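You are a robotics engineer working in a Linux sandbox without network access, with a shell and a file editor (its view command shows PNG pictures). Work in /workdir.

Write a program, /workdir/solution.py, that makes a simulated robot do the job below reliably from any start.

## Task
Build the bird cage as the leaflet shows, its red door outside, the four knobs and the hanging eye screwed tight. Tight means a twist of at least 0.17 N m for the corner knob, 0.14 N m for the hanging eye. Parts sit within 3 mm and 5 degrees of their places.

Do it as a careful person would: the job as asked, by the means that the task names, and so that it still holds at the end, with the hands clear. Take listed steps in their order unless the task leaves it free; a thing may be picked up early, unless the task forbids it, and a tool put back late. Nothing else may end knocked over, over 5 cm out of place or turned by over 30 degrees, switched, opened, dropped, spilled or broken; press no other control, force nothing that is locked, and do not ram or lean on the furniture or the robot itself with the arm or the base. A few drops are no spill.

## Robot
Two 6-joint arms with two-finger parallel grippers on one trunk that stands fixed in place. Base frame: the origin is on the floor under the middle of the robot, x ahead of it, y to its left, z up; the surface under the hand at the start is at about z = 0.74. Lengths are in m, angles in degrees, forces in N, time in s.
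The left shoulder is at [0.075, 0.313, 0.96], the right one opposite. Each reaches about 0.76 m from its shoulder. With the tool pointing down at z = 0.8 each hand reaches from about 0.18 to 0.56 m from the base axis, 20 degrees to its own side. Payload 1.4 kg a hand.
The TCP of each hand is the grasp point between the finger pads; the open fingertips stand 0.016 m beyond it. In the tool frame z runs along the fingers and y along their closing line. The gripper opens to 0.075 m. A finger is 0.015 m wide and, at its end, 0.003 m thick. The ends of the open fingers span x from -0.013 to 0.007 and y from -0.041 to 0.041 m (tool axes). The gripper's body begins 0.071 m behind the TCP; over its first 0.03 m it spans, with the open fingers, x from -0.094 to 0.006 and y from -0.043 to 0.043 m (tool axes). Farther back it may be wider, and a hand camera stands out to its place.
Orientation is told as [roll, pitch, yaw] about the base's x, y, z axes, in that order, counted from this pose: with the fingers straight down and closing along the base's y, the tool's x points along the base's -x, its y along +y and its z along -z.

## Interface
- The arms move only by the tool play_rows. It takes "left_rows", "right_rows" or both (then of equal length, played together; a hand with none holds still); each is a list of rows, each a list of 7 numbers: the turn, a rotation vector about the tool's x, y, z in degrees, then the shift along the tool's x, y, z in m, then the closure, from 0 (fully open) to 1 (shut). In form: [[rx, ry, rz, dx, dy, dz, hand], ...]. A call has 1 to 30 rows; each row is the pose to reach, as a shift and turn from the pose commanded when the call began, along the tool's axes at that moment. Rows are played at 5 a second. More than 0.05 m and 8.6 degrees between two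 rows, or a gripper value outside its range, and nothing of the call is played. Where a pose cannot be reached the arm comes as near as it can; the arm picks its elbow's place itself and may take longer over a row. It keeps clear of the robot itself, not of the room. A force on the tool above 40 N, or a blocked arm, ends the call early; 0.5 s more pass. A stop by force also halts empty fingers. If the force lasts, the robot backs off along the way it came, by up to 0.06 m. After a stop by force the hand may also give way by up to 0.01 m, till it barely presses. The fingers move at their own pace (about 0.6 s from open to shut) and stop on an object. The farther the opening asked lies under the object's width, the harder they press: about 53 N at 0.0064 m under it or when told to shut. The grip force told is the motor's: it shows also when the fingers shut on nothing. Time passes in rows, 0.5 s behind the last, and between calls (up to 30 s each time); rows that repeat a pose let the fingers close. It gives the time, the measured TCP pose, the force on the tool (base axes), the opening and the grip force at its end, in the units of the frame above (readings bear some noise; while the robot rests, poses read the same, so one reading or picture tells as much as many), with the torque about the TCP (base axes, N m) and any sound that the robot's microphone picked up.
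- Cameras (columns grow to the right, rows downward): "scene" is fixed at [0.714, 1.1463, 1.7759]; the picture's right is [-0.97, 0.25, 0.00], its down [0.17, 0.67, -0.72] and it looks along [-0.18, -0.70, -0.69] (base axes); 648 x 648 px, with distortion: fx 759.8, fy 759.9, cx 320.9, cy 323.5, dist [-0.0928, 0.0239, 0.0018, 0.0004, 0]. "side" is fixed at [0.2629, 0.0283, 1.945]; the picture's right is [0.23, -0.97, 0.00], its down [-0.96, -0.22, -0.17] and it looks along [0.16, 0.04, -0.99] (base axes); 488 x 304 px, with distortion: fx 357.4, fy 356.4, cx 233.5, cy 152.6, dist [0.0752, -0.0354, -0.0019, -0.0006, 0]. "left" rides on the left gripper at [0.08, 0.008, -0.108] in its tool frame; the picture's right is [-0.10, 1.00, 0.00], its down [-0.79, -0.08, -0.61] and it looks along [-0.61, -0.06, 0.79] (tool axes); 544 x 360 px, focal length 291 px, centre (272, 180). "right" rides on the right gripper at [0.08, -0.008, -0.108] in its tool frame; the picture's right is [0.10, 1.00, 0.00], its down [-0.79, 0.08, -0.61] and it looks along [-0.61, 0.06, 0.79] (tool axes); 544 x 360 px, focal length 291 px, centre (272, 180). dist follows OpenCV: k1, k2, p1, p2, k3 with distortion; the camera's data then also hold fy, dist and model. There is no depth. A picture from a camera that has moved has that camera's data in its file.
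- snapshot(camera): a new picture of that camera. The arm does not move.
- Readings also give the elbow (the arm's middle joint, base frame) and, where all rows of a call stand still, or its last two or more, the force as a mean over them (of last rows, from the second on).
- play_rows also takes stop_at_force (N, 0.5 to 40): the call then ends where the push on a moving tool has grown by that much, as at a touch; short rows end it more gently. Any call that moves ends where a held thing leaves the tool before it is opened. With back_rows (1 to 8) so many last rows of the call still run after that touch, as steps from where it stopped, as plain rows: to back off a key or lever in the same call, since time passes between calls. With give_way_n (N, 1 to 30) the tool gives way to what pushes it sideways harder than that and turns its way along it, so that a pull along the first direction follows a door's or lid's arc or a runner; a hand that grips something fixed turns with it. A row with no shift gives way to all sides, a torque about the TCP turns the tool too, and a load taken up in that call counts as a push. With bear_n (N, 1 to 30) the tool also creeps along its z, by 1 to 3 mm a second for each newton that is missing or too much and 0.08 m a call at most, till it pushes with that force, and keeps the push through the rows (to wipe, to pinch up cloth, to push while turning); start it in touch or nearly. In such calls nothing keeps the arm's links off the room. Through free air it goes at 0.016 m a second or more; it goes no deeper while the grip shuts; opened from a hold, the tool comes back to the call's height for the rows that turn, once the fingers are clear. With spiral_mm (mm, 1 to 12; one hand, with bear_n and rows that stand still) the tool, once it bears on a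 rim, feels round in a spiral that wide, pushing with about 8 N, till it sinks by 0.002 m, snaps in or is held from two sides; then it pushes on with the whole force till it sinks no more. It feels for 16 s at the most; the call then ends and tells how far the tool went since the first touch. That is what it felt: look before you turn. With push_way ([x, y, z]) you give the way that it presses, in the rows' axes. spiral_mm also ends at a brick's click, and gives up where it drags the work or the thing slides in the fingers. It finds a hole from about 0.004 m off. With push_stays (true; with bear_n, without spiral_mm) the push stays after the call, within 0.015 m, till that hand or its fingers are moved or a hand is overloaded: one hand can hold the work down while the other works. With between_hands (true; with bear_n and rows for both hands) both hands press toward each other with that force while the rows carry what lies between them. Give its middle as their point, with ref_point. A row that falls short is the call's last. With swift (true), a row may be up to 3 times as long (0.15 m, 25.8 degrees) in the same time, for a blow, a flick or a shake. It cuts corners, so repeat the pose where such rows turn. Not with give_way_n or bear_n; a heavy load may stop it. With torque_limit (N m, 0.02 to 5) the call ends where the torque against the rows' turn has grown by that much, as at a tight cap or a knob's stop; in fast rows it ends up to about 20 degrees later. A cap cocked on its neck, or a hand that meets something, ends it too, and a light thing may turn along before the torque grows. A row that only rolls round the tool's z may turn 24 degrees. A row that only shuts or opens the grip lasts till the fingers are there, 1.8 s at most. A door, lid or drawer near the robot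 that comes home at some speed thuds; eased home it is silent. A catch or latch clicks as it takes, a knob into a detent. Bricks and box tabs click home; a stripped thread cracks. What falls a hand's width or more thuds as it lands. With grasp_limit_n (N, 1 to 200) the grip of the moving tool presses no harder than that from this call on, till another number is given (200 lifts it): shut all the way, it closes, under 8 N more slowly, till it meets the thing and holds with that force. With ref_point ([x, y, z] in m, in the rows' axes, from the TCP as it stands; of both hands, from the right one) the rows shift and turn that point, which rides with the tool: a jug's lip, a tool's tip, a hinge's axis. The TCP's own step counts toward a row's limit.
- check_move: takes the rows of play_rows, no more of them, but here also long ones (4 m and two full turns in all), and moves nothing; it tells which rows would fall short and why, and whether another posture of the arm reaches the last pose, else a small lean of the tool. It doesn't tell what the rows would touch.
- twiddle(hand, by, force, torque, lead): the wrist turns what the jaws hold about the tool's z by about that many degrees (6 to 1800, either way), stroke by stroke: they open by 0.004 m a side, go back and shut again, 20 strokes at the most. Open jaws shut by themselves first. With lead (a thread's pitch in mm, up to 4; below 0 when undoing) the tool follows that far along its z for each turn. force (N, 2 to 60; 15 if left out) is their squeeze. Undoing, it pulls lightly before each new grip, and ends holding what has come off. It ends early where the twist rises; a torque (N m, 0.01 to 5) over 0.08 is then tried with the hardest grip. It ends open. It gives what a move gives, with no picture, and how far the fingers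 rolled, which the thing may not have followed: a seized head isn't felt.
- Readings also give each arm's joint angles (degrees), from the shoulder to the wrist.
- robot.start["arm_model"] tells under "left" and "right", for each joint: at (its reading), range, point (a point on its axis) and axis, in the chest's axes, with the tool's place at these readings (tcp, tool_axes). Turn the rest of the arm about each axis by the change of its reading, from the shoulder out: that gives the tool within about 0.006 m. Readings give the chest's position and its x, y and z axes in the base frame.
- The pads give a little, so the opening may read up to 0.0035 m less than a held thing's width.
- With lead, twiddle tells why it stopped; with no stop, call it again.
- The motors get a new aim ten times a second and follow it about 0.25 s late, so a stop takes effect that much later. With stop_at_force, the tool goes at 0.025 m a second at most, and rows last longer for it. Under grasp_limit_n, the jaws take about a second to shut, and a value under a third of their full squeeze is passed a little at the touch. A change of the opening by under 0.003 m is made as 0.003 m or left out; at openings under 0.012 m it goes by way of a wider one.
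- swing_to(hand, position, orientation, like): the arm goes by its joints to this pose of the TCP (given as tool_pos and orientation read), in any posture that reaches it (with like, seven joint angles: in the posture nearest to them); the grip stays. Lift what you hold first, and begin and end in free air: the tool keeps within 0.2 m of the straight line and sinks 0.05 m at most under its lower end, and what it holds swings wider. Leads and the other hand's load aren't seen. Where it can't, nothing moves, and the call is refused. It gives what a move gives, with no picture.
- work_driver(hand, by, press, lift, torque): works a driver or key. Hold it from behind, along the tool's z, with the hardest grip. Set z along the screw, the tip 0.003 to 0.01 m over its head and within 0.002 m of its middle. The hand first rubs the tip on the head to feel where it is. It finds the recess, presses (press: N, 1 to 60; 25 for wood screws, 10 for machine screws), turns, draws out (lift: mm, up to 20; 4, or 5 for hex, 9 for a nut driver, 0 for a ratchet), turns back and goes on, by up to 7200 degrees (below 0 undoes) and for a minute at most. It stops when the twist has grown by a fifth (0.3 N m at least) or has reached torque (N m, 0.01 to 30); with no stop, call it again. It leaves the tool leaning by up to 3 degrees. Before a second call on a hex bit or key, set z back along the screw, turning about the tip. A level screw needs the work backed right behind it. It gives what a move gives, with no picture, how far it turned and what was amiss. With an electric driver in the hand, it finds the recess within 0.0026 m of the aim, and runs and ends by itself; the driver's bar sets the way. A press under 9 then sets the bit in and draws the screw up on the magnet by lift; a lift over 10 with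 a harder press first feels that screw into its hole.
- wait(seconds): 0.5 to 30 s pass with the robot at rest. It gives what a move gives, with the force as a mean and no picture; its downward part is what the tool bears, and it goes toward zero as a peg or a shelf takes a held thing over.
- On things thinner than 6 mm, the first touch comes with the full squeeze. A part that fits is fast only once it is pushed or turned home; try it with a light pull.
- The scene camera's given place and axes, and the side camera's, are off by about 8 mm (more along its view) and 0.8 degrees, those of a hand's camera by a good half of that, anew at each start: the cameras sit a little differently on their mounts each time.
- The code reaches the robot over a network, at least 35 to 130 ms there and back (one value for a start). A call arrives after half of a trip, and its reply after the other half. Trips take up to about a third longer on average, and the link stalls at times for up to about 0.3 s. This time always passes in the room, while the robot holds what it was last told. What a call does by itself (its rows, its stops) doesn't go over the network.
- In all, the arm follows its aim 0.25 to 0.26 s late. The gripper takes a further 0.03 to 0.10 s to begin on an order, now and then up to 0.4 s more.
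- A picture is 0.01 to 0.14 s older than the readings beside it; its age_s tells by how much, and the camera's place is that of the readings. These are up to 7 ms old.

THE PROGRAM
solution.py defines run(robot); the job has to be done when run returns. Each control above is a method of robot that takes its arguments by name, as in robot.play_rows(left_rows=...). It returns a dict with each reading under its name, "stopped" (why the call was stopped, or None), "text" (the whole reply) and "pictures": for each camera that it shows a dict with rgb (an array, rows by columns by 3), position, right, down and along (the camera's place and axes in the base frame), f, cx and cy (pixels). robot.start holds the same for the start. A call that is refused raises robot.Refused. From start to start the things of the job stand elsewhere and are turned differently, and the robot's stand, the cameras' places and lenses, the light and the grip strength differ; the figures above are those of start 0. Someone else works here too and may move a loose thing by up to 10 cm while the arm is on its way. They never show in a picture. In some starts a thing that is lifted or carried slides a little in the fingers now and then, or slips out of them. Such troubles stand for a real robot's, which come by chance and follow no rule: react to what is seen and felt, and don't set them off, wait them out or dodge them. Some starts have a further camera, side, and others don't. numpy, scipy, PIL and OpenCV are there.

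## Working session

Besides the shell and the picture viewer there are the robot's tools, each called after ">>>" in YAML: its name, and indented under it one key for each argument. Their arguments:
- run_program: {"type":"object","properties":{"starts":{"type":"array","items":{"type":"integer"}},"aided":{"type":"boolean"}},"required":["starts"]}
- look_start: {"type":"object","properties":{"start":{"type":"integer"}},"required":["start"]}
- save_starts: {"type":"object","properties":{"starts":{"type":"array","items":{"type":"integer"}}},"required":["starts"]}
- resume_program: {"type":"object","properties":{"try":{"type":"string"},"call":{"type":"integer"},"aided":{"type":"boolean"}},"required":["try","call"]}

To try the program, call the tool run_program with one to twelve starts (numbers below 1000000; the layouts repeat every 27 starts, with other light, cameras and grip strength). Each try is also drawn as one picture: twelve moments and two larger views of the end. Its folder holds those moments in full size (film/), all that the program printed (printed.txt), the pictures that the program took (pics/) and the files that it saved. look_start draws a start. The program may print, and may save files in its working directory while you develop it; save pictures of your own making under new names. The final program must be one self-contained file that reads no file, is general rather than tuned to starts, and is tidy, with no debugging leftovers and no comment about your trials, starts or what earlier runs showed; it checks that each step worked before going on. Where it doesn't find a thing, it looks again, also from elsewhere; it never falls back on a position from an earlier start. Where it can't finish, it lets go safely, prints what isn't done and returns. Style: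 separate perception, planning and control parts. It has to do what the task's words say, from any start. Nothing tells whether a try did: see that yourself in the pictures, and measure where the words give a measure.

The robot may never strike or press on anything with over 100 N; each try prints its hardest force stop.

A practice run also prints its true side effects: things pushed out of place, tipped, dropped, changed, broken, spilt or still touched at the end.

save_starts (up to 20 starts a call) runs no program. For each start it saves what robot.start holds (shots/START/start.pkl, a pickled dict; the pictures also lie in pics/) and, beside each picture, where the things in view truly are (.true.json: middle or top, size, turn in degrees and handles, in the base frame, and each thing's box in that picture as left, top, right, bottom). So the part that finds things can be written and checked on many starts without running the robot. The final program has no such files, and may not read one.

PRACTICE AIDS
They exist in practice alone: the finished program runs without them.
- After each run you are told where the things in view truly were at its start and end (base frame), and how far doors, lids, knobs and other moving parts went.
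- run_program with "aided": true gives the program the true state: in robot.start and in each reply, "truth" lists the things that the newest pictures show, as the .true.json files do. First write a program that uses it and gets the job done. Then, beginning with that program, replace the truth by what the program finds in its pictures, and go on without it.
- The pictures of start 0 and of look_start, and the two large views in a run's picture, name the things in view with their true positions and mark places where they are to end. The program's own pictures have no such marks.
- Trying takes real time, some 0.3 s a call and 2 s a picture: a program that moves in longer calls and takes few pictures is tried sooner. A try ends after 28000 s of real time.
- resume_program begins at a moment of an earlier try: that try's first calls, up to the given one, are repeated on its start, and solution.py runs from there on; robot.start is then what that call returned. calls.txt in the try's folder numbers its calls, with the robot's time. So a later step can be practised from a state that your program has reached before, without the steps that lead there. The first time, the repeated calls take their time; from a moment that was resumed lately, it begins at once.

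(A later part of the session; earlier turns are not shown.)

```bash
cd /workdir; cat src/h_plan.py
```

```text
# ---------------------------------------------------------------------------- planning

SWEEP = np.array([0.45, 0.45, 0.35, 0.25, 0.2, 0.12])  # how far the hand goes per radian of each joint
MARGIN, STANDOFF, HEADROOM, FAR = 0.014, 0.05, 0.03, 0.05
NO_LOAD, BULKY = np.zeros((0, 4)), 100  # a load is a list of balls


class Trouble(Exception):
    """A step did not go as it should."""


class NoWay(Trouble):
    """No chain of holds takes a thing to its place."""


def other(hand):
    return HANDS[hand == "left"]


def travel(a, b):
    return np.linalg.norm((a - b) * SWEEP, axis=-1)


def carried(kind, T):
    """The balls that enclose a part at the pose T."""
    return np.column_stack([apply(T, kind.balls[:, :3]), kind.balls[:, 3]])


def lowest(poses, balls):
    """How far down balls reach that ride on each of some poses."""
    return functools.reduce(np.minimum, (poses[..., 2, :] @ (*ball[:3], 1) - ball[3] for ball in balls))


def backed(tool, distance):
    return tool @ pose(-distance * EZ)


def line(start, end, count):
    """Poses that go evenly from one to another."""
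    return np.array([nudge(start, gap(end, start) * share) for share in np.linspace(0, 1, count)])


class Space:
    """The solids, and the balls of an arm, that something has to keep clear of."""

    def __init__(self, placed, centres=np.zeros((0, 3)), radii=np.zeros(0)):
        self.placed, self.centres, self.radii, self.tried = placed, centres, radii, {}
        corners = np.array([apply(T, (s.lo + s.hi + CORNERS * (s.hi - s.lo)) / 2) for s, T in placed]).reshape(-1, 8, 3)
        self.lo, self.hi, self.into = corners.min(1), corners.max(1), [inv(T) for _, T in placed]

    def gaps(self, centres, radii, far=FAR):
        """For each row of balls the least gap, as far as it is under the given distance."""
        points, radii = centres.reshape(-1, 3), np.tile(radii, len(centres))
        least, reach = np.full(len(points), far), radii[:, None] + far
        lo, hi = points - reach, points + reach
        for i in np.flatnonzero(((self.lo < hi.max(0)) & (self.hi > lo.min(0))).all(1)):
            near = np.flatnonzero(((lo < self.hi[i]) & (hi > self.lo[i])).all(1))
            if len(near):
                least[near] = np.minimum(least[near], self.placed[i][0].distance(apply(self.into[i], points[near])) - radii[near])
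        if len(self.centres):
            near = np.flatnonzero(((lo < self.centres.max(0) + 0.05) & (hi > self.centres.min(0) - 0.05)).all(1))
            least[near] = np.minimum(least[near], (cdist(points[near], self.centres) - self.radii).min(1) - radii[near])
        return least.reshape(len(centres), -1).min(1)

    def clearance(self, arm, q, opening, load=NO_LOAD, far=FAR, own=True):
        """For rows of joint angles, how far an arm and its load are from the rest and from each other."""
        centres, radii = arm.body(q, opening, load)
        links, hand = np.flatnonzero(arm.link < 3), np.r_[len(arm.link) - 9, len(radii) - len(load):len(radii):5]
        apart = np.linalg.norm(centres[:, links, None] - centres[:, None, hand], axis=3) - radii[links, None] - radii[hand]
        return np.minimum(self.gaps(centres, radii, far), apart.min((1, 2)) if own else far)


# A place for a part, how far above and beside it the part is free, and the pose that it topples into from there.
Site = collections.namedtuple("Site", "pose lift kind aside rest", defaults=(0.0, None))


class Planner:
    """Finds free paths, and chains of holds that take a part from where it is to where it should be."""

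    def __init__(self, world):
        self.world, self.rng, self.surveyed, self.reserved = world, np.random.default_rng(2), False, []

    def space(self, without=(), arm=None, poses=None):
        """All that is known but some things, and with one of the arms, as it stands or at given joint angles."""
        holders = (self.world.room, self.world.tools.get(arm))
        placed = [(thing.kind.shape, thing.pose()) for thing in self.world.solids()
                  if thing.line()[-1].parent in holders and not any(one in without for one in thing.line())]
        placed.append((STAND, np.eye(4)))
        if self.world.things["table"].known:
            placed.append((SURROUNDS, self.world.things["table"].pose()))
        if not self.surveyed:
            placed.append((UNSEEN, np.eye(4)))
        if arm is None:
            return Space(placed)
        tool = self.world.tools[arm]
        centres, radii = tool.arm.body(tool.joints() if poses is None else poses, tool.opening)
        return Space(placed, centres.reshape(-1, 3), np.tile(radii * 1.15, len(centres)))

    def load(self, hand):
        thing = self.world.held(hand)
        return carried(thing.kind, thing.local) if thing else NO_LOAD

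    def effort(self, hand, q):
        """A cost that grows toward the joints' limits and is infinite beyond them."""
        room = joint_room(q - self.world.tools[hand].errors[0]) / DEG
        stretch = np.maximum(q[..., 1] - 25 * DEG, 0) / (50 * DEG)
        return np.where(room > 3, 1.5 * np.exp(-(np.maximum(room, 3) - 3) / 5) + stretch, np.inf)

    def path(self, hand, goal):
        """Joint angles between which the arm can go straight to get to the goal, or None."""
        tool, space, load = self.world.tools[hand], self.space(arm=other(hand)), self.load(hand)
        ends = np.array([tool.joints(), goal])
        tight = space.clearance(tool.arm, ends, tool.opening, load)
        margin = wanted = MARGIN + (0.012 if len(load) > BULKY else 0)

        def free_share(a, b):
            q = np.linspace(a, b, int(travel(a, b) / 0.012) + 2)
            need = np.minimum(wanted, (tight - 0.002 + 0.2 * travel(q[:, None], ends)).min(1))
            for first in range(0, len(q), 8):
                touching = space.clearance(tool.arm, q[first:first + 8], tool.opening, load, wanted + MM) < need[first:first + 8]
                if touching.any():
                    return 0.8 * max(first + touching.argmax() - 1, 0) / len(q)
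            return 1.0

        if free_share(*ends) == 1:
            return ends
        for count, wanted in ((250, margin), (200, 0.7 * margin), (400, 0.5 * margin)):
            way = joined(ends, self.waypoints(hand, ends, count), free_share)
            if way is not None:
                return straightened(way, free_share)
        return None

    def waypoints(self, hand, ends, count):
        """Joint angles to try a path through: above and round its ends, and scattered between them."""
        arm = self.world.tools[hand].arm
        steps = [(0, 0, z) for z in (0.06, 0.13, 0.2, 0.3, 0.03)] + [(-0.05, 0, 0.02), (0, 0.06, 0.02), (0, -0.06, 0.02)]
        near = [shifted(T, step) for step in steps for T in arm.forward(ends)]
        near += [backed(T, distance) for T in arm.forward(ends) for distance in (0.04, 0.09)]
        between = ends[0] + (ends[1] - ends[0]) * self.rng.choice((0, 0.2, 0.4, 0.6, 0.8, 1), (count, 1))
        between += self.rng.uniform(0.1, 1, (count, 1)) * (self.rng.normal(size=(count, 6)) * (15, 12, 14, 16, 14, 18)
                                                           + (0, -20, 0, -14, 0, 0)) * DEG
        nodes = np.vstack([arm.inverse(np.array(near)), between])
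        return nodes[np.isfinite(self.effort(hand, nodes))]

    def site(self, thing, T, least=0.03, aside=0.0):
        """A site at the pose T, with the lift that frees the part from what stands round it."""
        balls, lifts = carried(thing.kind, T), np.arange(least, 0.24, 0.01)
        gaps = self.space([thing]).gaps(balls[:, :3] + aside + lifts[:, None, None] * EZ, balls[:, 3], 0.018)
        return Site(T, lifts[np.argmax(gaps - (0.02 if len(balls) > BULKY else 0.12) * lifts)], "seat", aside)

    def reach(self, hand, grasps, sites):
        """The cost of each grasp at each site, as far as the joints and the table allow it."""
        arm = self.world.tools[hand].arm
        tools = np.array([site.pose for site in sites]) @ np.array([grasp.tool for grasp in grasps])[:, None]
        lifts = np.broadcast_to([site.lift for site in sites], tools.shape[:2])
        balls = np.vstack([arm.balls[arm.link == 6], arm.finger[:2]])
        cost = np.where(lowest(tools, balls) > TABLE_Z, 0.0, np.inf)
        for back, up in ((0, 0), (0, 1), (STANDOFF, 0)):
            open_ = np.isfinite(cost)
            poses = backed(tools[open_], back)
            poses[:, 2, 3] += up * lifts[open_]
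            cost[open_] = np.maximum(cost[open_], self.effort(hand, arm.inverse(poses)))
        return cost

    def access(self, space, hold, site):
        """A cost for the tightness of going to a grasp at a site and lifting from it; infinite where it touches."""
        arm, grasp = self.world.tools[hold.hand].arm, hold.grasp
        tool = site.pose @ grasp.tool
        key = hold.hand, grasp.opening, site.lift, tuple(np.rint(tool[:3] * ((40, 40, 40, 700),)).ravel())
        if key not in space.tried:
            near = space.clearance(arm, arm.inverse(line(tool, backed(tool, STANDOFF), 4)), grasp.opening, far=0.015).min()
            if near > 0.002 and site.lift:
                q = arm.inverse(line(tool, shifted(tool, site.lift * EZ), int(site.lift / 0.025) + 2)[1:])
                near = min(near, space.clearance(arm, q, grasp.width, far=0.015).min())
            space.tried[key] = 1.5 * math.exp(-(near - 0.002) / 0.004) if near > 0.002 else math.inf
        return space.tried[key]

    def passing(self, space, giver, taker, site):
        """Whether one hand can take a part from the other at a site."""
        for mover, still in ((taker, giver), (giver, taker)):
            arm = self.world.tools[still.hand].arm
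            centres, radii = arm.body(arm.inverse(site.pose @ still.grasp.tool), still.grasp.width)
            if self.access(Space(space.placed, centres[0], radii * 1.1 + 0.002), mover, site) == math.inf:
                return False
        return True

    def choices(self, grasps, sites):
        """All holds that reach one of the sites, with their costs there."""
        holds, costs = [], []
        for hand in HANDS:
            cost = self.reach(hand, grasps, sites) + np.array([grasp.cost for grasp in grasps])[:, None]
            chosen = np.flatnonzero(np.isfinite(cost).any(1))
            holds += [Hold(hand, grasps[i]) for i in chosen]
            costs.append(cost[chosen])
        return holds, np.vstack(costs)

    def table(self, holds, sites):
        """The cost of each hold at each site."""
        cost = np.empty((len(holds), len(sites)))
        for hand in {hold.hand for hold in holds} if sites else ():
            rows = [i for i, hold in enumerate(holds) if hold.hand == hand]
            cost[rows] = self.reach(hand, [holds[i].grasp for i in rows], sites)
        return cost

    def route(self, thing, goals, liking=0.0, rough=False):
        """The legs of the cheapest way for a thing to one of the goal sites, each a hold and the site it leads to; or None."""
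        space, start, held = self.space([thing]), self.site(thing, thing.pose()), isinstance(thing.parent, Tool)
        access = functools.cache(lambda hold, k: self.access(space, hold, goals[k] if k >= 0 else start) if k >= 0 or not held else 0)
        firsts, first_costs = ([self.world.hold(thing)], np.zeros((1, 1))) if held else self.choices(
            self.rough_grasps(thing) if rough else thing.kind.grasps, [start])
        totals, best = first_costs + self.table(firsts, goals) + liking, (math.inf, None)
        for i, k in zip(*np.unravel_index(np.argsort(totals, axis=None), totals.shape)):
            if totals[i, k] >= best[0] - 0.2 or len(space.tried) > 4000:
                break
            if access(firsts[i], -1) < math.inf and totals[i, k] + access(firsts[i], -1) + access(firsts[i], k) < best[0]:
                best = totals[i, k] + access(firsts[i], -1) + access(firsts[i], k), [(firsts[i], goals[k])]
        if best[0] > 6 and not rough:
            entries = self.usable(firsts, first_costs, lambda hold, k: access(hold, -1))
            best = min(best, self.relay(thing, space, entries, goals, liking, access), key=lambda option: option[0])
        log("route", thing.name, round(best[0], 1), show(best[1]))
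        return best[1]

    def usable(self, holds, costs, access):
        """A varied choice of the holds that are free at a site, with their costs."""
        found, tries = {}, collections.Counter()
        order = np.argsort(costs + self.rng.uniform(0, 2.5, costs.shape), axis=None)
        for i, k in zip(*np.unravel_index(order[:np.isfinite(costs).sum()], costs.shape)):
            hold = holds[i]
            if hold not in found and tries[hold.hand] < 500:
                tries[hold.hand] += 1
                if access(hold, k) < math.inf:
                    found[hold] = costs[i, k] + access(hold, k)
                    tries[hold.hand] += 9
        return found

    def relay(self, thing, space, entries, goals, liking, access):
        """The cost and the legs of the cheapest chain of holds from an entry to a goal, changing on the table or between the hands."""
        if not entries:
            return math.inf, None
        kind, rests = thing.kind, self.resting_sites(thing, thing.kind.stands)
        airs, drops = self.air_sites(thing, space) if kind.radius < 0.15 else [], [self.leaning(thing, site) for site in rests]
        lasts, last_costs = self.choices(kind.grasps, goals)
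        holds = [*entries, *self.usable(lasts, last_costs + liking, access)]
        for sites in [[site for site in rests if abs(site.pose[2, 2] - rest[2, 2]) < 0.1][:20] for rest in kind.stands] + [airs[::40]]:
            spare = self.choices(kind.grasps, sites)[0] if sites else []
            holds += [spare[i] for i in self.rng.permutation(len(spare))[:100]]
        holds = list(dict.fromkeys(holds))
        at_drop, at_rest, in_air, at_goal = (self.table(holds, sites) for sites in (drops, rests, airs, goals))
        n, own = len(holds), np.array([hold.grasp.cost for hold in holds])
        costs = np.full((n + 2, n + 2), np.inf)
        costs[n, :n] = [entries.get(hold, np.inf) + 0.01 for hold in holds]
        free = functools.cache(lambda i, k, letting_go: self.access(space, holds[i], (drops if letting_go else rests)[k]) < 1.2)
        by_table = soft_least(at_drop, at_rest) + 3
        by_air = soft_least(in_air, in_air) + self.hands_apart(holds) + (9 if kind.radius < 0.035 else 3.5)
        at_goal += liking + 0.01
        checked = set()
        for _ in range(1500):
            costs[:n, :n], costs[:n, n + 1] = np.minimum(by_table, by_air) + own, at_goal.min(1)
            way, legs = shortest(costs, n, n + 1), []
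            if way is None:
                break
            last, k = way[-2], at_goal[way[-2]].argmin()
            if (last, k) not in checked:
                for k in np.argsort(at_goal[last])[:8]:
                    at_goal[last, k] += access(holds[last], k) if (last, k) not in checked and at_goal[last, k] < math.inf else 0
                    checked.add((last, k))
                continue
            for i, j in zip(way[1:-2], way[2:-1]):
                links, both, sites = ((by_table, at_drop[i] + at_rest[j], drops) if by_table[i, j] < by_air[i, j]
                                      else (by_air, in_air[i] + in_air[j], airs))
                site = next((sites[m] for m in np.argsort(both)[:min(6, np.isfinite(both).sum())] if (
                    free(i, m, True) and free(j, m, False) if sites is drops else self.passing(space, holds[i], holds[j], sites[m]))), None)
                if site is None:
                    links[i, j] = np.inf
                    links[i] += 0.1
                    links[:, j] += 0.1
                    break
                legs.append((holds[i], site))
            else:
                return costs[way[:-1], way[1:]].sum(), legs + [(holds[last], goals[k])]
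        return math.inf, None

    def carriage(self, thing, goals):
        """A hold for each hand, and the poses through which the two carry a heavy thing level to one of the goals."""
        space, start, kind, options = self.space([thing]), thing.pose(), thing.kind, []
        for goal, lift in itertools.product(goals, (0.035, 0.055, 0.09, 0.13)):
            way = np.array([start, *line(shifted(start, lift * EZ), shifted(goal, lift * EZ), 9), goal])
            gaps = space.gaps(np.array([apply(T, kind.balls[:, :3]) for T in way[1:-1]]), kind.balls[:, 3])
            if gaps.min() < 0.004 or any(option[2][-1] is goal and option[3] > MARGIN for option in options):
                continue
            for (a, left, centres), (b, right, others) in itertools.product(*(self.bearers(hand, thing, way) for hand in HANDS)):
                one, two = left.grasp.centre[:2], right.grasp.centre[:2]
                if np.linalg.norm(one - two) > 0.1 and min(cdist(*pair).min() for pair in zip(centres, others)) > 0.12:
                    cost = a + b + 15 * np.linalg.norm(one + two) + 10 * lift + 8 * math.exp(-gaps.min() / 0.006)
                    options.append((cost, (left, right), [start, way[1], way[-2], goal], gaps.min()))
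        if not options:
            raise NoWay(f"the hands cannot carry the {thing.name} to its place")
        log("carriage", *min(options, key=lambda option: option[0])[::3])
        return min(options, key=lambda option: option[0])[1:3]

    def bearers(self, hand, thing, way):
        """A few holds for each rod with which a hand can follow the base's way; each with its cost and the arm's balls on the way."""
        arm, space, found, tries = self.world.tools[hand].arm, self.space([thing]), [], collections.Counter()
        ends = [(Space(space.placed + [(thing.kind.shape, T)]), Site(T, 0.0, "table")) for T in (way[0], way[-1])]
        costs = self.reach(hand, thing.kind.grasps, [Site(T, 0.0, "air") for T in way]).max(1)
        for i in np.argsort(costs + self.rng.uniform(0, 0.5, len(costs)))[:np.isfinite(costs).sum()]:
            hold = Hold(hand, thing.kind.grasps[i])
            rod = tuple(hold.grasp.centre[:2])
            tries[rod] += 1
            if tries[rod] < 60:
                q, cost = arm.inverse(way @ hold.grasp.tool), costs[i] + sum(self.access(near, hold, site) for near, site in ends)
                if cost < math.inf and space.clearance(arm, q, hold.grasp.opening).min() > 0.01:
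                    found.append((cost, hold, arm.body(q, hold.grasp.opening)[0][:, :len(arm.balls)]))
                    tries[rod] += 12
        return found

    def rough_poses(self, points, size, count=60000):
        """Poses of a tool, at all slants that an arm can reach, with its fingers low round some points."""
        arm, limits = self.world.tools["left"].arm, np.array([1.25, math.pi, math.pi, size / 2, size / 2])
        pitch, yaw, roll, *offset = self.rng.uniform(-limits, limits, (count, 5)).T
        tools = np.tile(np.eye(4), (count, 1, 1))
        tools[:, :3, :3] = turns(2, yaw) @ turns(1, pitch) @ TOOL_DOWN @ turns(2, roll)
        tools[:, :3, 3] = points.mean(0) + np.column_stack([*offset, 0 * yaw]) - 0.006 * tools[:, :3, 2]
        tools = tools[np.abs(tools[:, 2, 1]) < 0.4]
        fingers = arm.fingers(min(2 * size + 0.01, FULL_OPENING))
        for balls, floor in ((fingers, points[:, 2].min()), (arm.balls[arm.link == 6], TABLE_Z)):
            tools[:, 2, 3] += np.maximum(floor + 0.003 - lowest(tools, balls), 0)
        efforts = [self.effort(hand, tool.arm.inverse(tools)) for hand, tool in self.world.tools.items()]
        return tools[np.isfinite(efforts).any(0) & (tools[:, 2, 3] < points[:, 2].max() + 0.008)]

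    def rough_grasps(self, thing):
        """Grasps that take a thing as it lies, across whatever comes between the pads."""
        kind, arm, found = thing.kind, self.world.tools["left"].arm, []
        points = apply(thing.pose(), kind.points)
        for tool in np.vstack([self.rough_poses(points, kind.radius) for _ in range(4)])[:6000]:
            x, y, z = apply(inv(tool), points).T
            swept = (x < 0.006) & (x > 0.88 * z - 0.0175) & (z < 0.014)
            bitten, slope = y[swept & (z < 0.010)], abs(tool[2, 1])
            if len(bitten) > 0.15 * len(points) and np.ptp(y[swept]) - 0.002 < np.ptp(bitten) < FULL_OPENING - 0.009:
                tool, width = inv(thing.pose()) @ tool @ pose((bitten.max() + bitten.min()) / 2 * EY), np.ptp(bitten)
                hold = pinch(apply(tool, 0.006 * EZ) / MM, tool[:3, 1], width / MM, force=30, flat=None)
                grasp = Grasp(tool, hold, width + 0.018, 4 * slope + 60 * abs(x.mean()) + 20 * width + 2 * (1 - len(bitten) / len(points)))
                fingers = arm.fingers(grasp.opening)
                if (kind.shape.distance(apply(tool, fingers[:, :3])) > fingers[:, 3] + 0.002).all():
                    found.append(grasp)
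        return found or kind.grasps

    def hands_apart(self, holds):
        """For each pair of holds a cost for the nearness of the hands; infinite for the same hand or where they meet."""
        arm = self.world.tools["left"].arm
        shapes = [np.vstack([arm.balls[arm.link == 6], arm.fingers(hold.grasp.opening)[::2]]) for hold in holds]
        centres = np.array([apply(hold.grasp.tool, balls[:, :3]) for hold, balls in zip(holds, shapes)])
        radii, left = shapes[0][:, 3], np.array([hold.hand == "left" for hold in holds])
        cost = np.full((len(holds), len(holds)), np.inf)
        for i in np.flatnonzero(left) if not left.all() else ():
            gaps = (cdist(centres[~left].reshape(-1, 3), centres[i]) - radii).min(1).reshape(-1, len(radii)) - radii
            cost[i, ~left] = cost[~left, i] = np.where(gaps.min(1) > 0.005, 3 * np.exp(-gaps.min(1) / 0.008), np.inf)
        return cost

    def resting_sites(self, thing, rests, count=400):
        """Free places on the table where the thing can be set down in one of some resting poses."""
        kind, table = thing.kind, self.world.things["table"]
        if not rests:
            return []
        space = Space(self.space([thing, table]).placed + (self.reserved if kind is not KINDS["base"] else []))
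        places = self.rng.uniform((0.28, -0.55, -math.pi), (0.64, 0.65, math.pi), (4000, 3))
        poses = np.array([flat_pose(*place) @ rests[self.rng.integers(len(rests))] for place in places])
        balls = kind.balls[self.rng.permutation(len(kind.balls))[:60]]
        centres = balls[:, :3] @ poses[:, :3, :3].transpose(0, 2, 1) + poses[:, None, :3, 3]
        inside = (np.abs(apply(inv(table.pose()), centres)) < table.kind.shape.hi - 0.025)[..., :2].all((1, 2))
        centres[..., 2] = np.maximum(centres[..., 2], TABLE_Z + 0.012)
        poses = poses[inside][space.gaps(centres[inside], balls[:, 3] * 0, 0.031) > 0.03][:count]
        if len(kind.balls) > len(balls) and len(poses):
            poses = poses[space.gaps(np.array([apply(T, kind.balls[:, :3]) for T in poses]), kind.balls[:, 3], 0.016) > 0.015]
        return [Site(T, 0.04, "table") for T in poses]

    def leaning(self, thing, site):
        """For a round part that is to stand at a site, a site where it is let go on its rim and topples upright."""
        if not thing.kind.swings or tilt_of(site.pose) > 0.1:
            return site
        way, lean = rot_z(self.rng.uniform(0, 2 * math.pi)) @ EX, self.rng.choice((0, 12, 20, 20, 26)) * DEG
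        rim = site.pose[:3, 3] + thing.kind.shape.half[0, 0] * way
        return site._replace(pose=turned(site.pose, rot(lean * np.cross(EZ, way)), rim), rest=site.pose)

    def in_reach(self, thing, T):
        """Whether a hand gets at a thing at the pose T when the cage stands in its place."""
        site, space = Site(T, 0.04, "table"), Space(self.space([thing, self.world.things["base"]]).placed + self.reserved)
        holds, costs = self.choices(thing.kind.grasps, [site])
        order = np.argsort(costs[:, 0] + self.rng.uniform(0, 2.5, len(holds)))
        return any(self.access(space, holds[i], site) < 1.1 for i in order[:500])

    def air_sites(self, thing, space, count=700):
        """Free places in the air, between the arms, for a handover."""
        kind, sites = thing.kind, []
        upright = Rotation.from_rotvec(self.rng.normal(size=(count // 2, 3)) * 0.3) * Rotation.from_euler(
            "z", self.rng.uniform(0, 2 * math.pi, count // 2))
        for R in np.concatenate([upright.as_matrix(), Rotation.random(count, self.rng).as_matrix()]):
            middle = self.rng.uniform((0.33, -0.12, 0.88), (0.55, 0.12, 1.15))
            if space.gaps(middle[None, None], np.array([kind.radius]))[0] > 0.03:
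                sites.append(Site(pose(middle - R @ kind.middle, R), 0.0, "air"))
        return sites

    def strokes(self, thing, T, yaw=None):
        """The best hold for screwing a part that sits at the pose T, the turn about its axis to begin at, and the turn to make.

        With a yaw, the stroke begins there or half a turn from there, and may be short."""
        space, options, step = self.space([thing]), [], 10 * DEG
        angles = (yaw or 0.0) - np.arange(36) * step
        sites = [Site(T @ pose(R=rot_z(angle)), 0.0, "seat") for angle in angles]
        grasps = [Grasp(shifted(grasp.tool, 0.002 * EZ), grasp.hold, grasp.opening, 0.0) for grasp in thing.kind.grasps
                  if grasp.hold is thing.kind.pinches[0] and grasp.tool[2, 2] < -0.2 and grasp.tool[:3, 1] @ grasp.across > 0
                  and grasp.opening == grasp.width + grasp.hold[5][0]]
        choices = list(itertools.product(range(36), thing.kind.swings) if yaw is None else itertools.product((0, 18), range(20, 91, 10)))
        for hand in HANDS:
            arm = self.world.tools[hand].arm
            for grasp, costs in zip(grasps, self.reach(hand, grasps, sites)):
                near = np.flatnonzero(costs < 2)
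                if len(near):
                    gaps = space.clearance(arm, arm.inverse(np.array([sites[k].pose @ grasp.tool for k in near])), grasp.opening)
                    costs[near] += np.where(gaps > 0.0015, np.exp(-gaps / 0.002), np.inf)
                for first, count in choices:
                    worst = costs[(first + np.arange(count // 10 + 1)) % 36].max()
                    if worst < 2:
                        options.append((worst + 200 / count + grasp.tool[2, 2], Hold(hand, grasp), angles[first], count * DEG))
        if not options:
            raise Trouble(f"no hand can turn the {thing.name}")
        return min(options, key=lambda option: option[0])[1:]

    def views(self, hand, target, distances, space, count=1500, wanted=80):
        """Joint angles, the nearest first, at which a hand's camera has a free sight of a point."""
        tool, mount = self.world.tools[hand], self.world.cameras[hand].local
        heading, dip, roll, distance = self.rng.uniform((-2.6, 0.15, -1.0, distances[0]), (2.6, 1.5, 1.0, distances[1]), (count, 4)).T
        R = turns(2, heading - math.pi / 2) @ turns(0, -math.pi / 2 - dip) @ turns(2, roll)
        cameras = np.tile(np.eye(4), (count, 1, 1))
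        cameras[:, :3, :3], cameras[:, :3, 3] = R @ rot_x(-15 * DEG), target - R[:, :, 2] * distance[:, None]
        q = tool.arm.inverse(cameras @ inv(mount))
        cost = self.effort(hand, q) * 0.3 + np.nan_to_num(travel(q, tool.joints()))
        order, free = np.argsort(cost)[:np.isfinite(cost).sum()], []
        for first in range(0, len(order), 100):
            part = order[first:first + 100]
            free += list(part[space.clearance(tool.arm, q[part], tool.opening, self.load(hand)) > 0.02])
            if len(free) > wanted:
                break
        return q[free], cameras[free]


def soft_least(first, second):
    """For each pair of a row from one table and a row from another, about the least sum of their costs in one column."""
    odds = np.exp(-3 * first).astype(np.float32) @ np.exp(-3 * second).astype(np.float32).T
    with np.errstate(divide="ignore"):
        return np.maximum(-np.log(odds).astype(float) / 3 + 1, 0)


def joined(ends, samples, free_share):
    """Grows a tree of free legs from each of two ends toward the samples; gives the way by which the trees meet, or None."""
    trees = [[[end]] for end in ends]

    def grow(tree, target):
        branch = min(tree, key=lambda branch: travel(branch[-1], target))
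        share = free_share(branch[-1], target)
        if share:
            tree.append(branch + [branch[-1] + share * (target - branch[-1])])
        return share

    for sample, side in itertools.product(samples, (0, 1)):
        if grow(trees[side], sample) and grow(trees[1 - side], trees[side][-1][-1]) == 1:
            return np.array(trees[0][-1] + trees[1][-1][-2::-1])
    return None


def straightened(way, free_share):
    """Cuts the corners of a way where that is free."""
    nodes = np.vstack([np.linspace(a, b, 3, endpoint=False) for a, b in zip(way, way[1:])] + [way[-1:]])
    costs, sound = travel(nodes[:, None], nodes) + 0.04, {(k, k + 1) for k in range(len(nodes))}
    while True:
        chosen = shortest(costs, 0, len(nodes) - 1)
        leg = next((leg for leg in zip(chosen, chosen[1:]) if leg not in sound), None)
        if leg is None:
            return nodes[chosen]
        if free_share(*nodes[list(leg)]) == 1:
            sound.add(leg)
        else:
            costs[leg] = np.inf


def shortest(costs, start, end):
    """The nodes on the cheapest way through a table of costs, or None."""
    distances, before = csgraph.dijkstra(np.where(np.isfinite(costs), costs, 0), indices=start, return_predecessors=True)
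    way = [end]
    while np.isfinite(distances[end]) and way[0] != start:
        way.insert(0, before[way[0]])
    return way if np.isfinite(distances[end]) else None
```

```bash
cd /workdir; cat src/i_ctrl.py; cat dev/harness.py dev/xfull.py
```

```text
# ---------------------------------------------------------------------------- control

FRICTION_LAG = np.array([0.22, 0.5, 0.4, 0.25, 0.33, 0.28]) * DEG


def eased(count):
    """Shares of a way for so many rows, starting and ending slowly."""
    share = np.arange(1, count + 1) / count
    return share * share * (3 - 2 * share)


def ramped(count):
    """Shares of a way for so many rows, even but for the first and the last."""
    steps = np.minimum(np.minimum(np.arange(count), np.arange(count)[::-1]) + 1, 2.5)
    return np.cumsum(steps) / steps.sum()


def paced(start, end, pace):
    """Poses for rows along a straight line, at about pace metres a row."""
    step = gap(end, start)
    length = max(np.linalg.norm(step[:3]), 0.3 * np.linalg.norm(step[3:]))
    return np.array([nudge(start, step * share) for share in eased(int(1.5 * length / pace) + 3)])


def strides(poses):
    """The shifts and the angles from each pose to the next."""
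    steps = np.array([gap(U, T) for T, U in zip(poses, poses[1:])])
    return np.linalg.norm(steps[:, :3], axis=1), np.linalg.norm(steps[:, 3:], axis=1)


def resampled(start, rows, times):
    """Rows at broken numbers, counted from a start."""
    return np.column_stack([np.interp(times, np.arange(len(column)), column) for column in np.vstack([start, rows]).T])


class Rig:
    """Drives the robot's arms to true joint angles, and keeps the world's tools up to date."""

    def __init__(self, robot, world):
        self.robot, self.world = robot, world
        self.nominal = {hand: Kinematics(hand) for hand in HANDS}
        self.aim, self.anchored, self.heading = {}, {}, {hand: np.zeros(6) for hand in HANDS}
        self.closure = {hand: max(1 - robot.start[f"{hand}_opening"] / FULL_OPENING, 0.0) for hand in HANDS}
        self.asked = {hand: FULL_OPENING for hand in HANDS}
        self.note(robot.start)

    def note(self, reply, ways=None):
        self.reply = {name: value for name, value in reply.items() if name != "pictures"}
        for hand, tool in self.world.tools.items():
            R = Rotation.from_euler("xyz", reply[f"{hand}_orientation"], degrees=True).as_matrix() @ TOOL_DOWN
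            reading = self.nominal[hand].inverse(pose(reply[f"{hand}_tool_pos"], R))
            if np.isnan(reading).any():
                reading = np.delete(reply[f"{hand}_joint angles"], 2) * DEG
            tool.read(reading, reply[f"{hand}_opening"], (ways or {}).get(hand, ()))

    def snapshot(self, camera):
        return self.world.take(camera, self.robot.snapshot(camera=camera)["pictures"][camera])

    def rest(self):
        self.note(self.robot.wait(seconds=0.5))

    def anchor(self, hand):
        """Makes the pose that is commanded a known one: that at which the hand stands."""
        self.aim[hand], self.anchored[hand] = self.world.tools[hand].reading, True
        T = self.nominal[hand].forward(self.aim[hand])
        angles = Rotation.from_matrix(T[:3, :3] @ TOOL_DOWN).as_euler("xyz", degrees=True)
        try:
            self.note(self.robot.swing_to(hand=hand, position=T[:3, 3].tolist(), orientation=angles.tolist()))
        except self.robot.Refused:
            pass

    def send(self, aims, ways=None, **options):
        """Plays one call of rows through joint readings, given by hand; tells why it was stopped, if it was."""
        for hand, q in aims.items():
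            steps = inv(self.nominal[hand].forward(self.aim[hand])) @ self.nominal[hand].forward(np.array(q))
            options[f"{hand}_rows"] = [[*(rotvec(step[:3, :3]) / DEG).tolist(), *step[:3, 3].tolist(), float(self.closure[hand])]
                                       for step in steps]
        try:
            reply = self.robot.play_rows(**options)
        except self.robot.Refused as refusal:
            self.anchored |= {hand: False for hand in aims}
            return str(refusal)
        self.note(reply, ways)
        stopped = reply["stopped"]
        for hand, q in aims.items():
            reading = self.world.tools[hand].reading
            self.aim[hand] = reading if reply["stopped"] else q[-1]
            if any(name.startswith(f"{hand} hand out of reach") for name in reply):
                self.anchored[hand] = False
                if travel(reading, self.aim[hand]) > 0.02:
                    self.anchor(hand)
                    stopped = "it would meet the robot"
        return stopped

    def lead(self, hand, q, trim):
        """For rows of true joint angles, what the joints are to read and the aims that lead them there against their friction."""
        tool = self.world.tools[hand]
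        headings, lashes = [self.heading[hand]], [tool.lash]
        for step in np.diff(np.vstack([tool.joints(), q]), axis=0):
            headings.append(np.clip(headings[-1] + step / (0.2 * DEG), -1, 1))
            lashes.append(np.clip(lashes[-1] + step / (0.3 * DEG), -1, 1))
        readings, self.heading[hand] = tool.readings_at(q, np.array(lashes[1:])), headings[-1]
        return readings, np.clip(readings + FRICTION_LAG * headings[1:] + trim, LIMITS[:, 0] + 0.2 * DEG, LIMITS[:, 1] - 0.2 * DEG)

    def cuts(self, hand, aims):
        """Into how many rows each step from one aim to the next has to be cut."""
        shifts, angles = strides(self.nominal[hand].forward(np.vstack([self.aim[hand], aims])))
        return np.ceil(np.maximum(shifts / 0.046, angles / (8.2 * DEG)) + 1e-6)

    def follow(self, rows, trim=0.0, pause=0, **options):
        """Goes through rows of true joint angles, given by hand, after some rows of pause; tells why it was stopped, if it was."""
        if np.isnan(list(rows.values())).any():
            raise Trouble(f"the {' or '.join(rows)} arm cannot reach")
        led = {hand: self.lead(hand, q, trim) for hand, q in rows.items()}
        cuts = np.max([self.cuts(hand, aims) for hand, (_, aims) in led.items()], 0)
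        times = np.concatenate([np.zeros(pause)] + [k + np.arange(1, count + 1) / count for k, count in enumerate(cuts)])
        led = {hand: (resampled(self.world.tools[hand].reading, ways, times), resampled(self.aim[hand], aims, times))
               for hand, (ways, aims) in led.items()}
        for first in range(0, len(times), 30):
            ways, aims = ({hand: pair[k][first:first + 30] for hand, pair in led.items()} for k in (0, 1))
            stopped = self.send(aims, ways, **options)
            if stopped:
                self.heading |= {hand: np.zeros(6) for hand in rows}
                return stopped
        return None

    def rows(self, hand, corners, pace):
        """Joint angles for rows along straight legs in joint space, at about pace metres a row."""
        arm, rows = self.world.tools[hand].arm, []
        for a, b in zip(corners, corners[1:]):
            shifts, angles = strides(arm.forward(np.linspace(a, b, 9)))
            length = max(8 * shifts.max(), 0.3 * 8 * angles.max(), 0.35 * np.abs(b - a).max())
            rows.append(a + (b - a) * eased(int(1.5 * length / pace) + 3)[:, None])
        return np.vstack(rows + [corners[-1:]])

    def line(self, hand, start, end, pace):
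        """Joint angles for rows along a straight line of the tool."""
        return self.world.tools[hand].arm.inverse(paced(start, end, pace))

    def bear(self, holds, start, end, pace):
        """Moves a thing that both hands hold from one pose to another."""
        way = paced(start, end, pace)
        stopped = self.follow({hand: self.world.tools[hand].arm.inverse(way @ grasp.tool) for hand, grasp in holds})
        if stopped:
            raise Trouble(f"the arms were stopped: {stopped}")

    def move(self, hand, q, trim=0.0):
        stopped = self.follow({hand: q}, trim)
        if stopped:
            raise Trouble(f"the {hand} arm was stopped: {stopped}")

    def travel(self, hand, corners):
        """Goes along a path through free air."""
        tool = self.world.tools[hand]
        if not self.anchored[hand] or np.abs(self.aim[hand] - tool.reading).max() > 2 * DEG and not self.world.held(hand):
            log("ANCHOR", hand, (self.aim[hand] - tool.reading) / DEG)
            self.anchor(hand)
        self.move(hand, self.rows(hand, corners, 0.036))

    def glide(self, hand, end, pace=0.012, trim=0.0):
        """Moves the tool straight to a pose."""
        self.move(hand, self.line(hand, self.world.tools[hand].pose(), end, pace), trim)

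    def swoop(self, hand, top, hover, end, trim):
        """Comes straight from one pose through a second to a third, each joint moving, so that its lag repeats."""
        arm = self.world.tools[hand].arm
        q, stroke = self.line(hand, top, end, 0.006), arm.inverse(hover) - arm.inverse(top)
        way = np.where(stroke > -0.3 * DEG, 1, -1)
        share = np.linalg.norm(arm.forward(q)[:, :3, 3] - top[:3, 3], axis=1) / np.linalg.norm(gap(hover, top)[:3])
        q -= np.outer(np.maximum(1 - share / 0.8, 0), way * np.maximum(2.2 * FRICTION_LAG + 0.2 * DEG - way * stroke, 0))
        back = self.line(hand, self.world.tools[hand].pose(), arm.forward(q[0]), 0.014)
        self.move(hand, np.vstack([back, q[:1], q]), trim)

    def miss(self, hand, T):
        """By how much the joints fall short of those for the pose T."""
        tool = self.world.tools[hand]
        return tool.arm.inverse(T) - tool.joints()

    def stroke(self, hand, opening, force, poses, trim, **options):
        """Opens or shuts the fingers and then takes the tool through poses; tells why it was stopped, if it was."""
        self.closure[hand] = max(1 - opening / FULL_OPENING, 0.0)
        return self.follow({hand: self.world.tools[hand].arm.inverse(np.array(poses))}, trim, 2, grasp_limit_n=force, **options)

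    def open(self, hand, opening):
        self.closure[hand], self.asked[hand] = float(np.clip(1 - opening / FULL_OPENING, 0, 1)), opening
        if abs(self.world.tools[hand].opening - opening) > 0.001:
            self.send({hand: [self.aim[hand]] * 2}, grasp_limit_n=200)

    def shut(self, hand, force):
        """Shuts the fingers, and gives the opening at which they stop."""
        self.closure[hand] = 1.0
        self.send({hand: [self.aim[hand]] * 3}, grasp_limit_n=200 if force > 50 else force)
        return self.world.tools[hand].opening
"""dev harness: logs calls and pictures, checkpoints the worker's state"""
import resource,inspect,pickle,time,os,io,cv2,numpy as np,traceback
import cage
from cage import *
np.set_printoptions(precision=2,suppress=True,linewidth=220)
class Pk(pickle.Pickler):
    def persistent_id(s,o):
        if isinstance(o,Kind): return [k for k,v in KINDS.items() if v is o][0]
        if isinstance(o,Bot): return 'robot'
class Un(pickle.Unpickler):
    def persistent_load(s,k): return s.robot if k=='robot' else KINDS[k]
def dump(o,f):
    with open(f,'wb') as h: Pk(h).dump(o)
def undump(f,robot=None):
    u=Un(open(f,'rb')); u.robot=robot; return u.load()
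def overlay(w,pic,k=1,only=None,cam=None):
    th=w.known(); im=(255*(pic.rgb/255.)**.8).astype('uint8'); im[pic.sight<50]=im[pic.sight<50]*(.85,.85,1)
    im=cv2.resize(im,None,fx=k,fy=k,interpolation=cv2.INTER_CUBIC)
    idx=[i for i,t in enumerate(th) if only is None or t.name in only]
    if idx:
      M=Marks(pic,[(t.kind.shape,inv(pic.place)@w.apparent(pic,t).pose()) for t in th],idx)
      if len(M.pixel):
        M.search(3,2); ok=(M.fits/(1+M.offsets**2)**2).max(1)
        for p,n,o in zip(M.pixel,M.normal,ok):
          q=(p+.5)*k-.5; t=n[::-1]*(1,-1)*k*.6
          cv2.line(im,tuple(((q-t)*16).astype(int)),tuple(((q+t)*16).astype(int)),(0,255,255) if o>.2 else (255,0,255),1,cv2.LINE_AA,4)
    return im
class Bot:
    def __init__(s,robot,n=0): s.r=robot; s.start=robot.start; s.Refused=robot.Refused; s.n=n; s.f=open('trace.txt','w'); s.clock=0; s.t0=time.time(); s.truth=robot.start.get('truth')
    def __getattr__(s,name):
        def call(**k):
            s.n+=1
            try: r=getattr(s.r,name)(**k)
            except s.Refused as e: log('REFUSED',name,str(e)[:300]); raise
            s.last=r; s.clock=r.get('clock',s.clock); s.truth=r.get('truth') or s.truth
            moved(s,r)
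            if r.get('stopped'): log('STOPPED',r['stopped'][:200])
            for key in r:
                if 'reach' in key or 'sound' in key or 'heard' in key: log('NOTE',key,str(r[key])[:200])
            s.f.write(f"#{s.n} {name} { {a:(len(b) if 'rows' in a else b) for a,b in k.items()} }\n{r.get('text','') if name!='snapshot' else ''}\n"); s.f.flush()
            return r
        return call
RAW=False; BOT=None; LOG=None
def log(*a):
    print(f'[{BOT.n}]',*a,file=LOG,flush=True)
def mm(g): return '['+' '.join(f'{v:.1f}' for v in g[:3]*1e3)+' | '+' '.join(f'{v:.1f}' for v in g[3:]/DEG)+']'
def begin(robot,n=0,states=False):
    global BOT,LOG
    BOT=Bot(robot,n); LOG=open('log.txt','w'); os.makedirs('ov',exist_ok=True); os.makedirs('ck',exist_ok=True); cage.log=log; cage.mm=mm; cage.checkpoint=checkpoint; cage.lag=lag; cage.show=show; cage.tru=tru
    old=World.observe
    def observe(self,picture,only=None):
        if states:
            dump((self,dict(rgb=picture.rgb,f=picture.f,centre=picture.centre,name=picture.name,sight=picture.sight.astype('f2')),only),f'ov/{BOT.n:04d}.pkl')
        r=old(self,picture,only)
        cv2.imwrite(f'ov/{BOT.n:04d}_{picture.name}.jpg',overlay(self,picture)[...,::-1],[1,92])
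        if RAW: cv2.imwrite(f'ov/{BOT.n:04d}_{picture.name}.png',picture.rgb[...,::-1])
        print(f'    see {BOT.n} {picture.name}',' '.join(f"{t.name.replace(' ','')}:{v:.2f}" for t,v in r.items()),file=LOG,flush=True)
        return r
    World.observe=observe
    def init(self,*a):
        Exception.__init__(self,*a); import inspect
        w=next((f.frame.f_locals['self'] for f in inspect.stack(0) if isinstance(f.frame.f_locals.get('self'),Worker)),None)
        if w: dump(w,f'ck/T{BOT.n}.pkl')
    Trouble.__init__=init
    return BOT
def checkpoint(w,tag=''):
def restore(robot,run,n,**k):
    b=begin(robot,n,**k); return upgrade(undump(f'/workdir/runs/{run}/ck/{n}.pkl',b))
def upgrade(w):
    if not hasattr(w.world,'guises'): w.world.guises={h:Frame(w.world.belief,w.world.room,np.eye(4),ON_TABLE) for h in HANDS}
    for t in w.things.values(): [vars(t).setdefault(*a) for a in (('misses',0),('stands',False),('source',t.pose()))]
    vars(w).setdefault('done',[])
    if not hasattr(w.planner,'reserved'): w.planner.reserved=[]
    if not hasattr(w.rig,'anchored'): w.rig.anchored={h:False for h in HANDS}
    return w
def show(legs):
    if not legs: return 'NONE'
    o=[]
    for h,s in legs:
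        T=s.pose@h.grasp.tool; o.append(f"{h.hand[0]}{(h.grasp.centre*1e3).round().astype(int).tolist()}p{math.degrees(math.acos(-T[2,2])):.0f}>{s.kind}".replace(' ',''))
    return ' '.join(o)

def lag(hand,aims,reading,headings,tool,held):
    with open('lag.pkl','ab') as f: pickle.dump(dict(n=BOT.n,hand=hand,aims=aims,reading=reading,heading=headings[-1],weight=tool.arm.weight(tool.joints()),held=held and held.name,com=held and apply(held.local,held.kind.middle),q=tool.joints()),f)
NAMES={'cage base':'base','cage floor insert':'tray','short cage panel':'short','long cage panel':'long','doorway cage panel':'doorway','corner post':'post','perch':'perch','seed cup':'cup','cage roof':'roof','cage door':'door'}
TRUE={}
def tru(w,thing):
    """estimate and truth of a thing's middle in the base's frame (mm), with tilt and yaw"""
    t=BOT.truth
    if not t: return ''
    t=t['things'] if isinstance(t,dict) else t
    for o in t:
        if NAMES.get(o['name'])=='base': TRUE['base']=o
    b=TRUE.get('base'); kind=thing.name.split()[0]
    c=[o for o in t if NAMES.get(o['name'])==kind]
    if not b or not c: return 'TRUTH?'
    o=min(c,key=lambda o:np.linalg.norm(o['centre']-thing.middle()))
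    B=w.things['base'].pose(); yb=b['yaw']*DEG; yb+=round(wrap(yaw_of(B)-yb)/math.pi)*math.pi
    rel=rot_z(-yb)@(np.array(o['centre'])-b['centre'])+(0,0,.098)
    L=inv(B)@thing.pose(); est=apply(L,thing.kind.middle)
    per=2*math.pi/len(thing.kind.twins)
    return f"ERR {np.round((est-rel)*1e3,1)} tilt e{tilt_of(L)/DEG:.1f} t{o['tilt']} yaw e{wrap(yaw_of(L),math.pi/2)/DEG:.1f} t{wrap(o['yaw']*DEG-yb,math.pi/2)/DEG:.0f} true {np.round(rel*1e3,1)}"

SEEN={}
def moved(b,r):
    """logs things that the truth shows at a new place"""
    t=r.get('truth')
    if not t: return
    t=t['things'] if isinstance(t,dict) else t
    w=next((f.frame.f_locals['self'] for f in inspect.stack(0) if isinstance(f.frame.f_locals.get('self'),Worker)),None)
    held=[x.name.split()[0] for x in w.world.known() if isinstance(x.parent,Tool)] if w else []
    if any(f.function=='place_base' for f in inspect.stack(0)): return
    for o in t:
        k=NAMES.get(o['name']); c=np.array(o['centre'])
        if not k or k in held: continue
        old=SEEN.setdefault(k,[]); d=min((np.linalg.norm(c-p) for p in old),default=0)
        if d>.0025 and w and w.planner.surveyed:
            e=min((np.linalg.norm(c-x.middle()) for x in w.world.all(k) if x.known),default=9)
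            if e>.012 or k=='base': log('MOVED',k,c*1000,o['yaw'],o['tilt'],'from estimate',round(e*1000))
        if d>.0025 or not old: old.append(c)
def run(robot):
    try: cage.run(begin(robot,states=False)); log('END')
    except Exception: log(traceback.format_exc())
```

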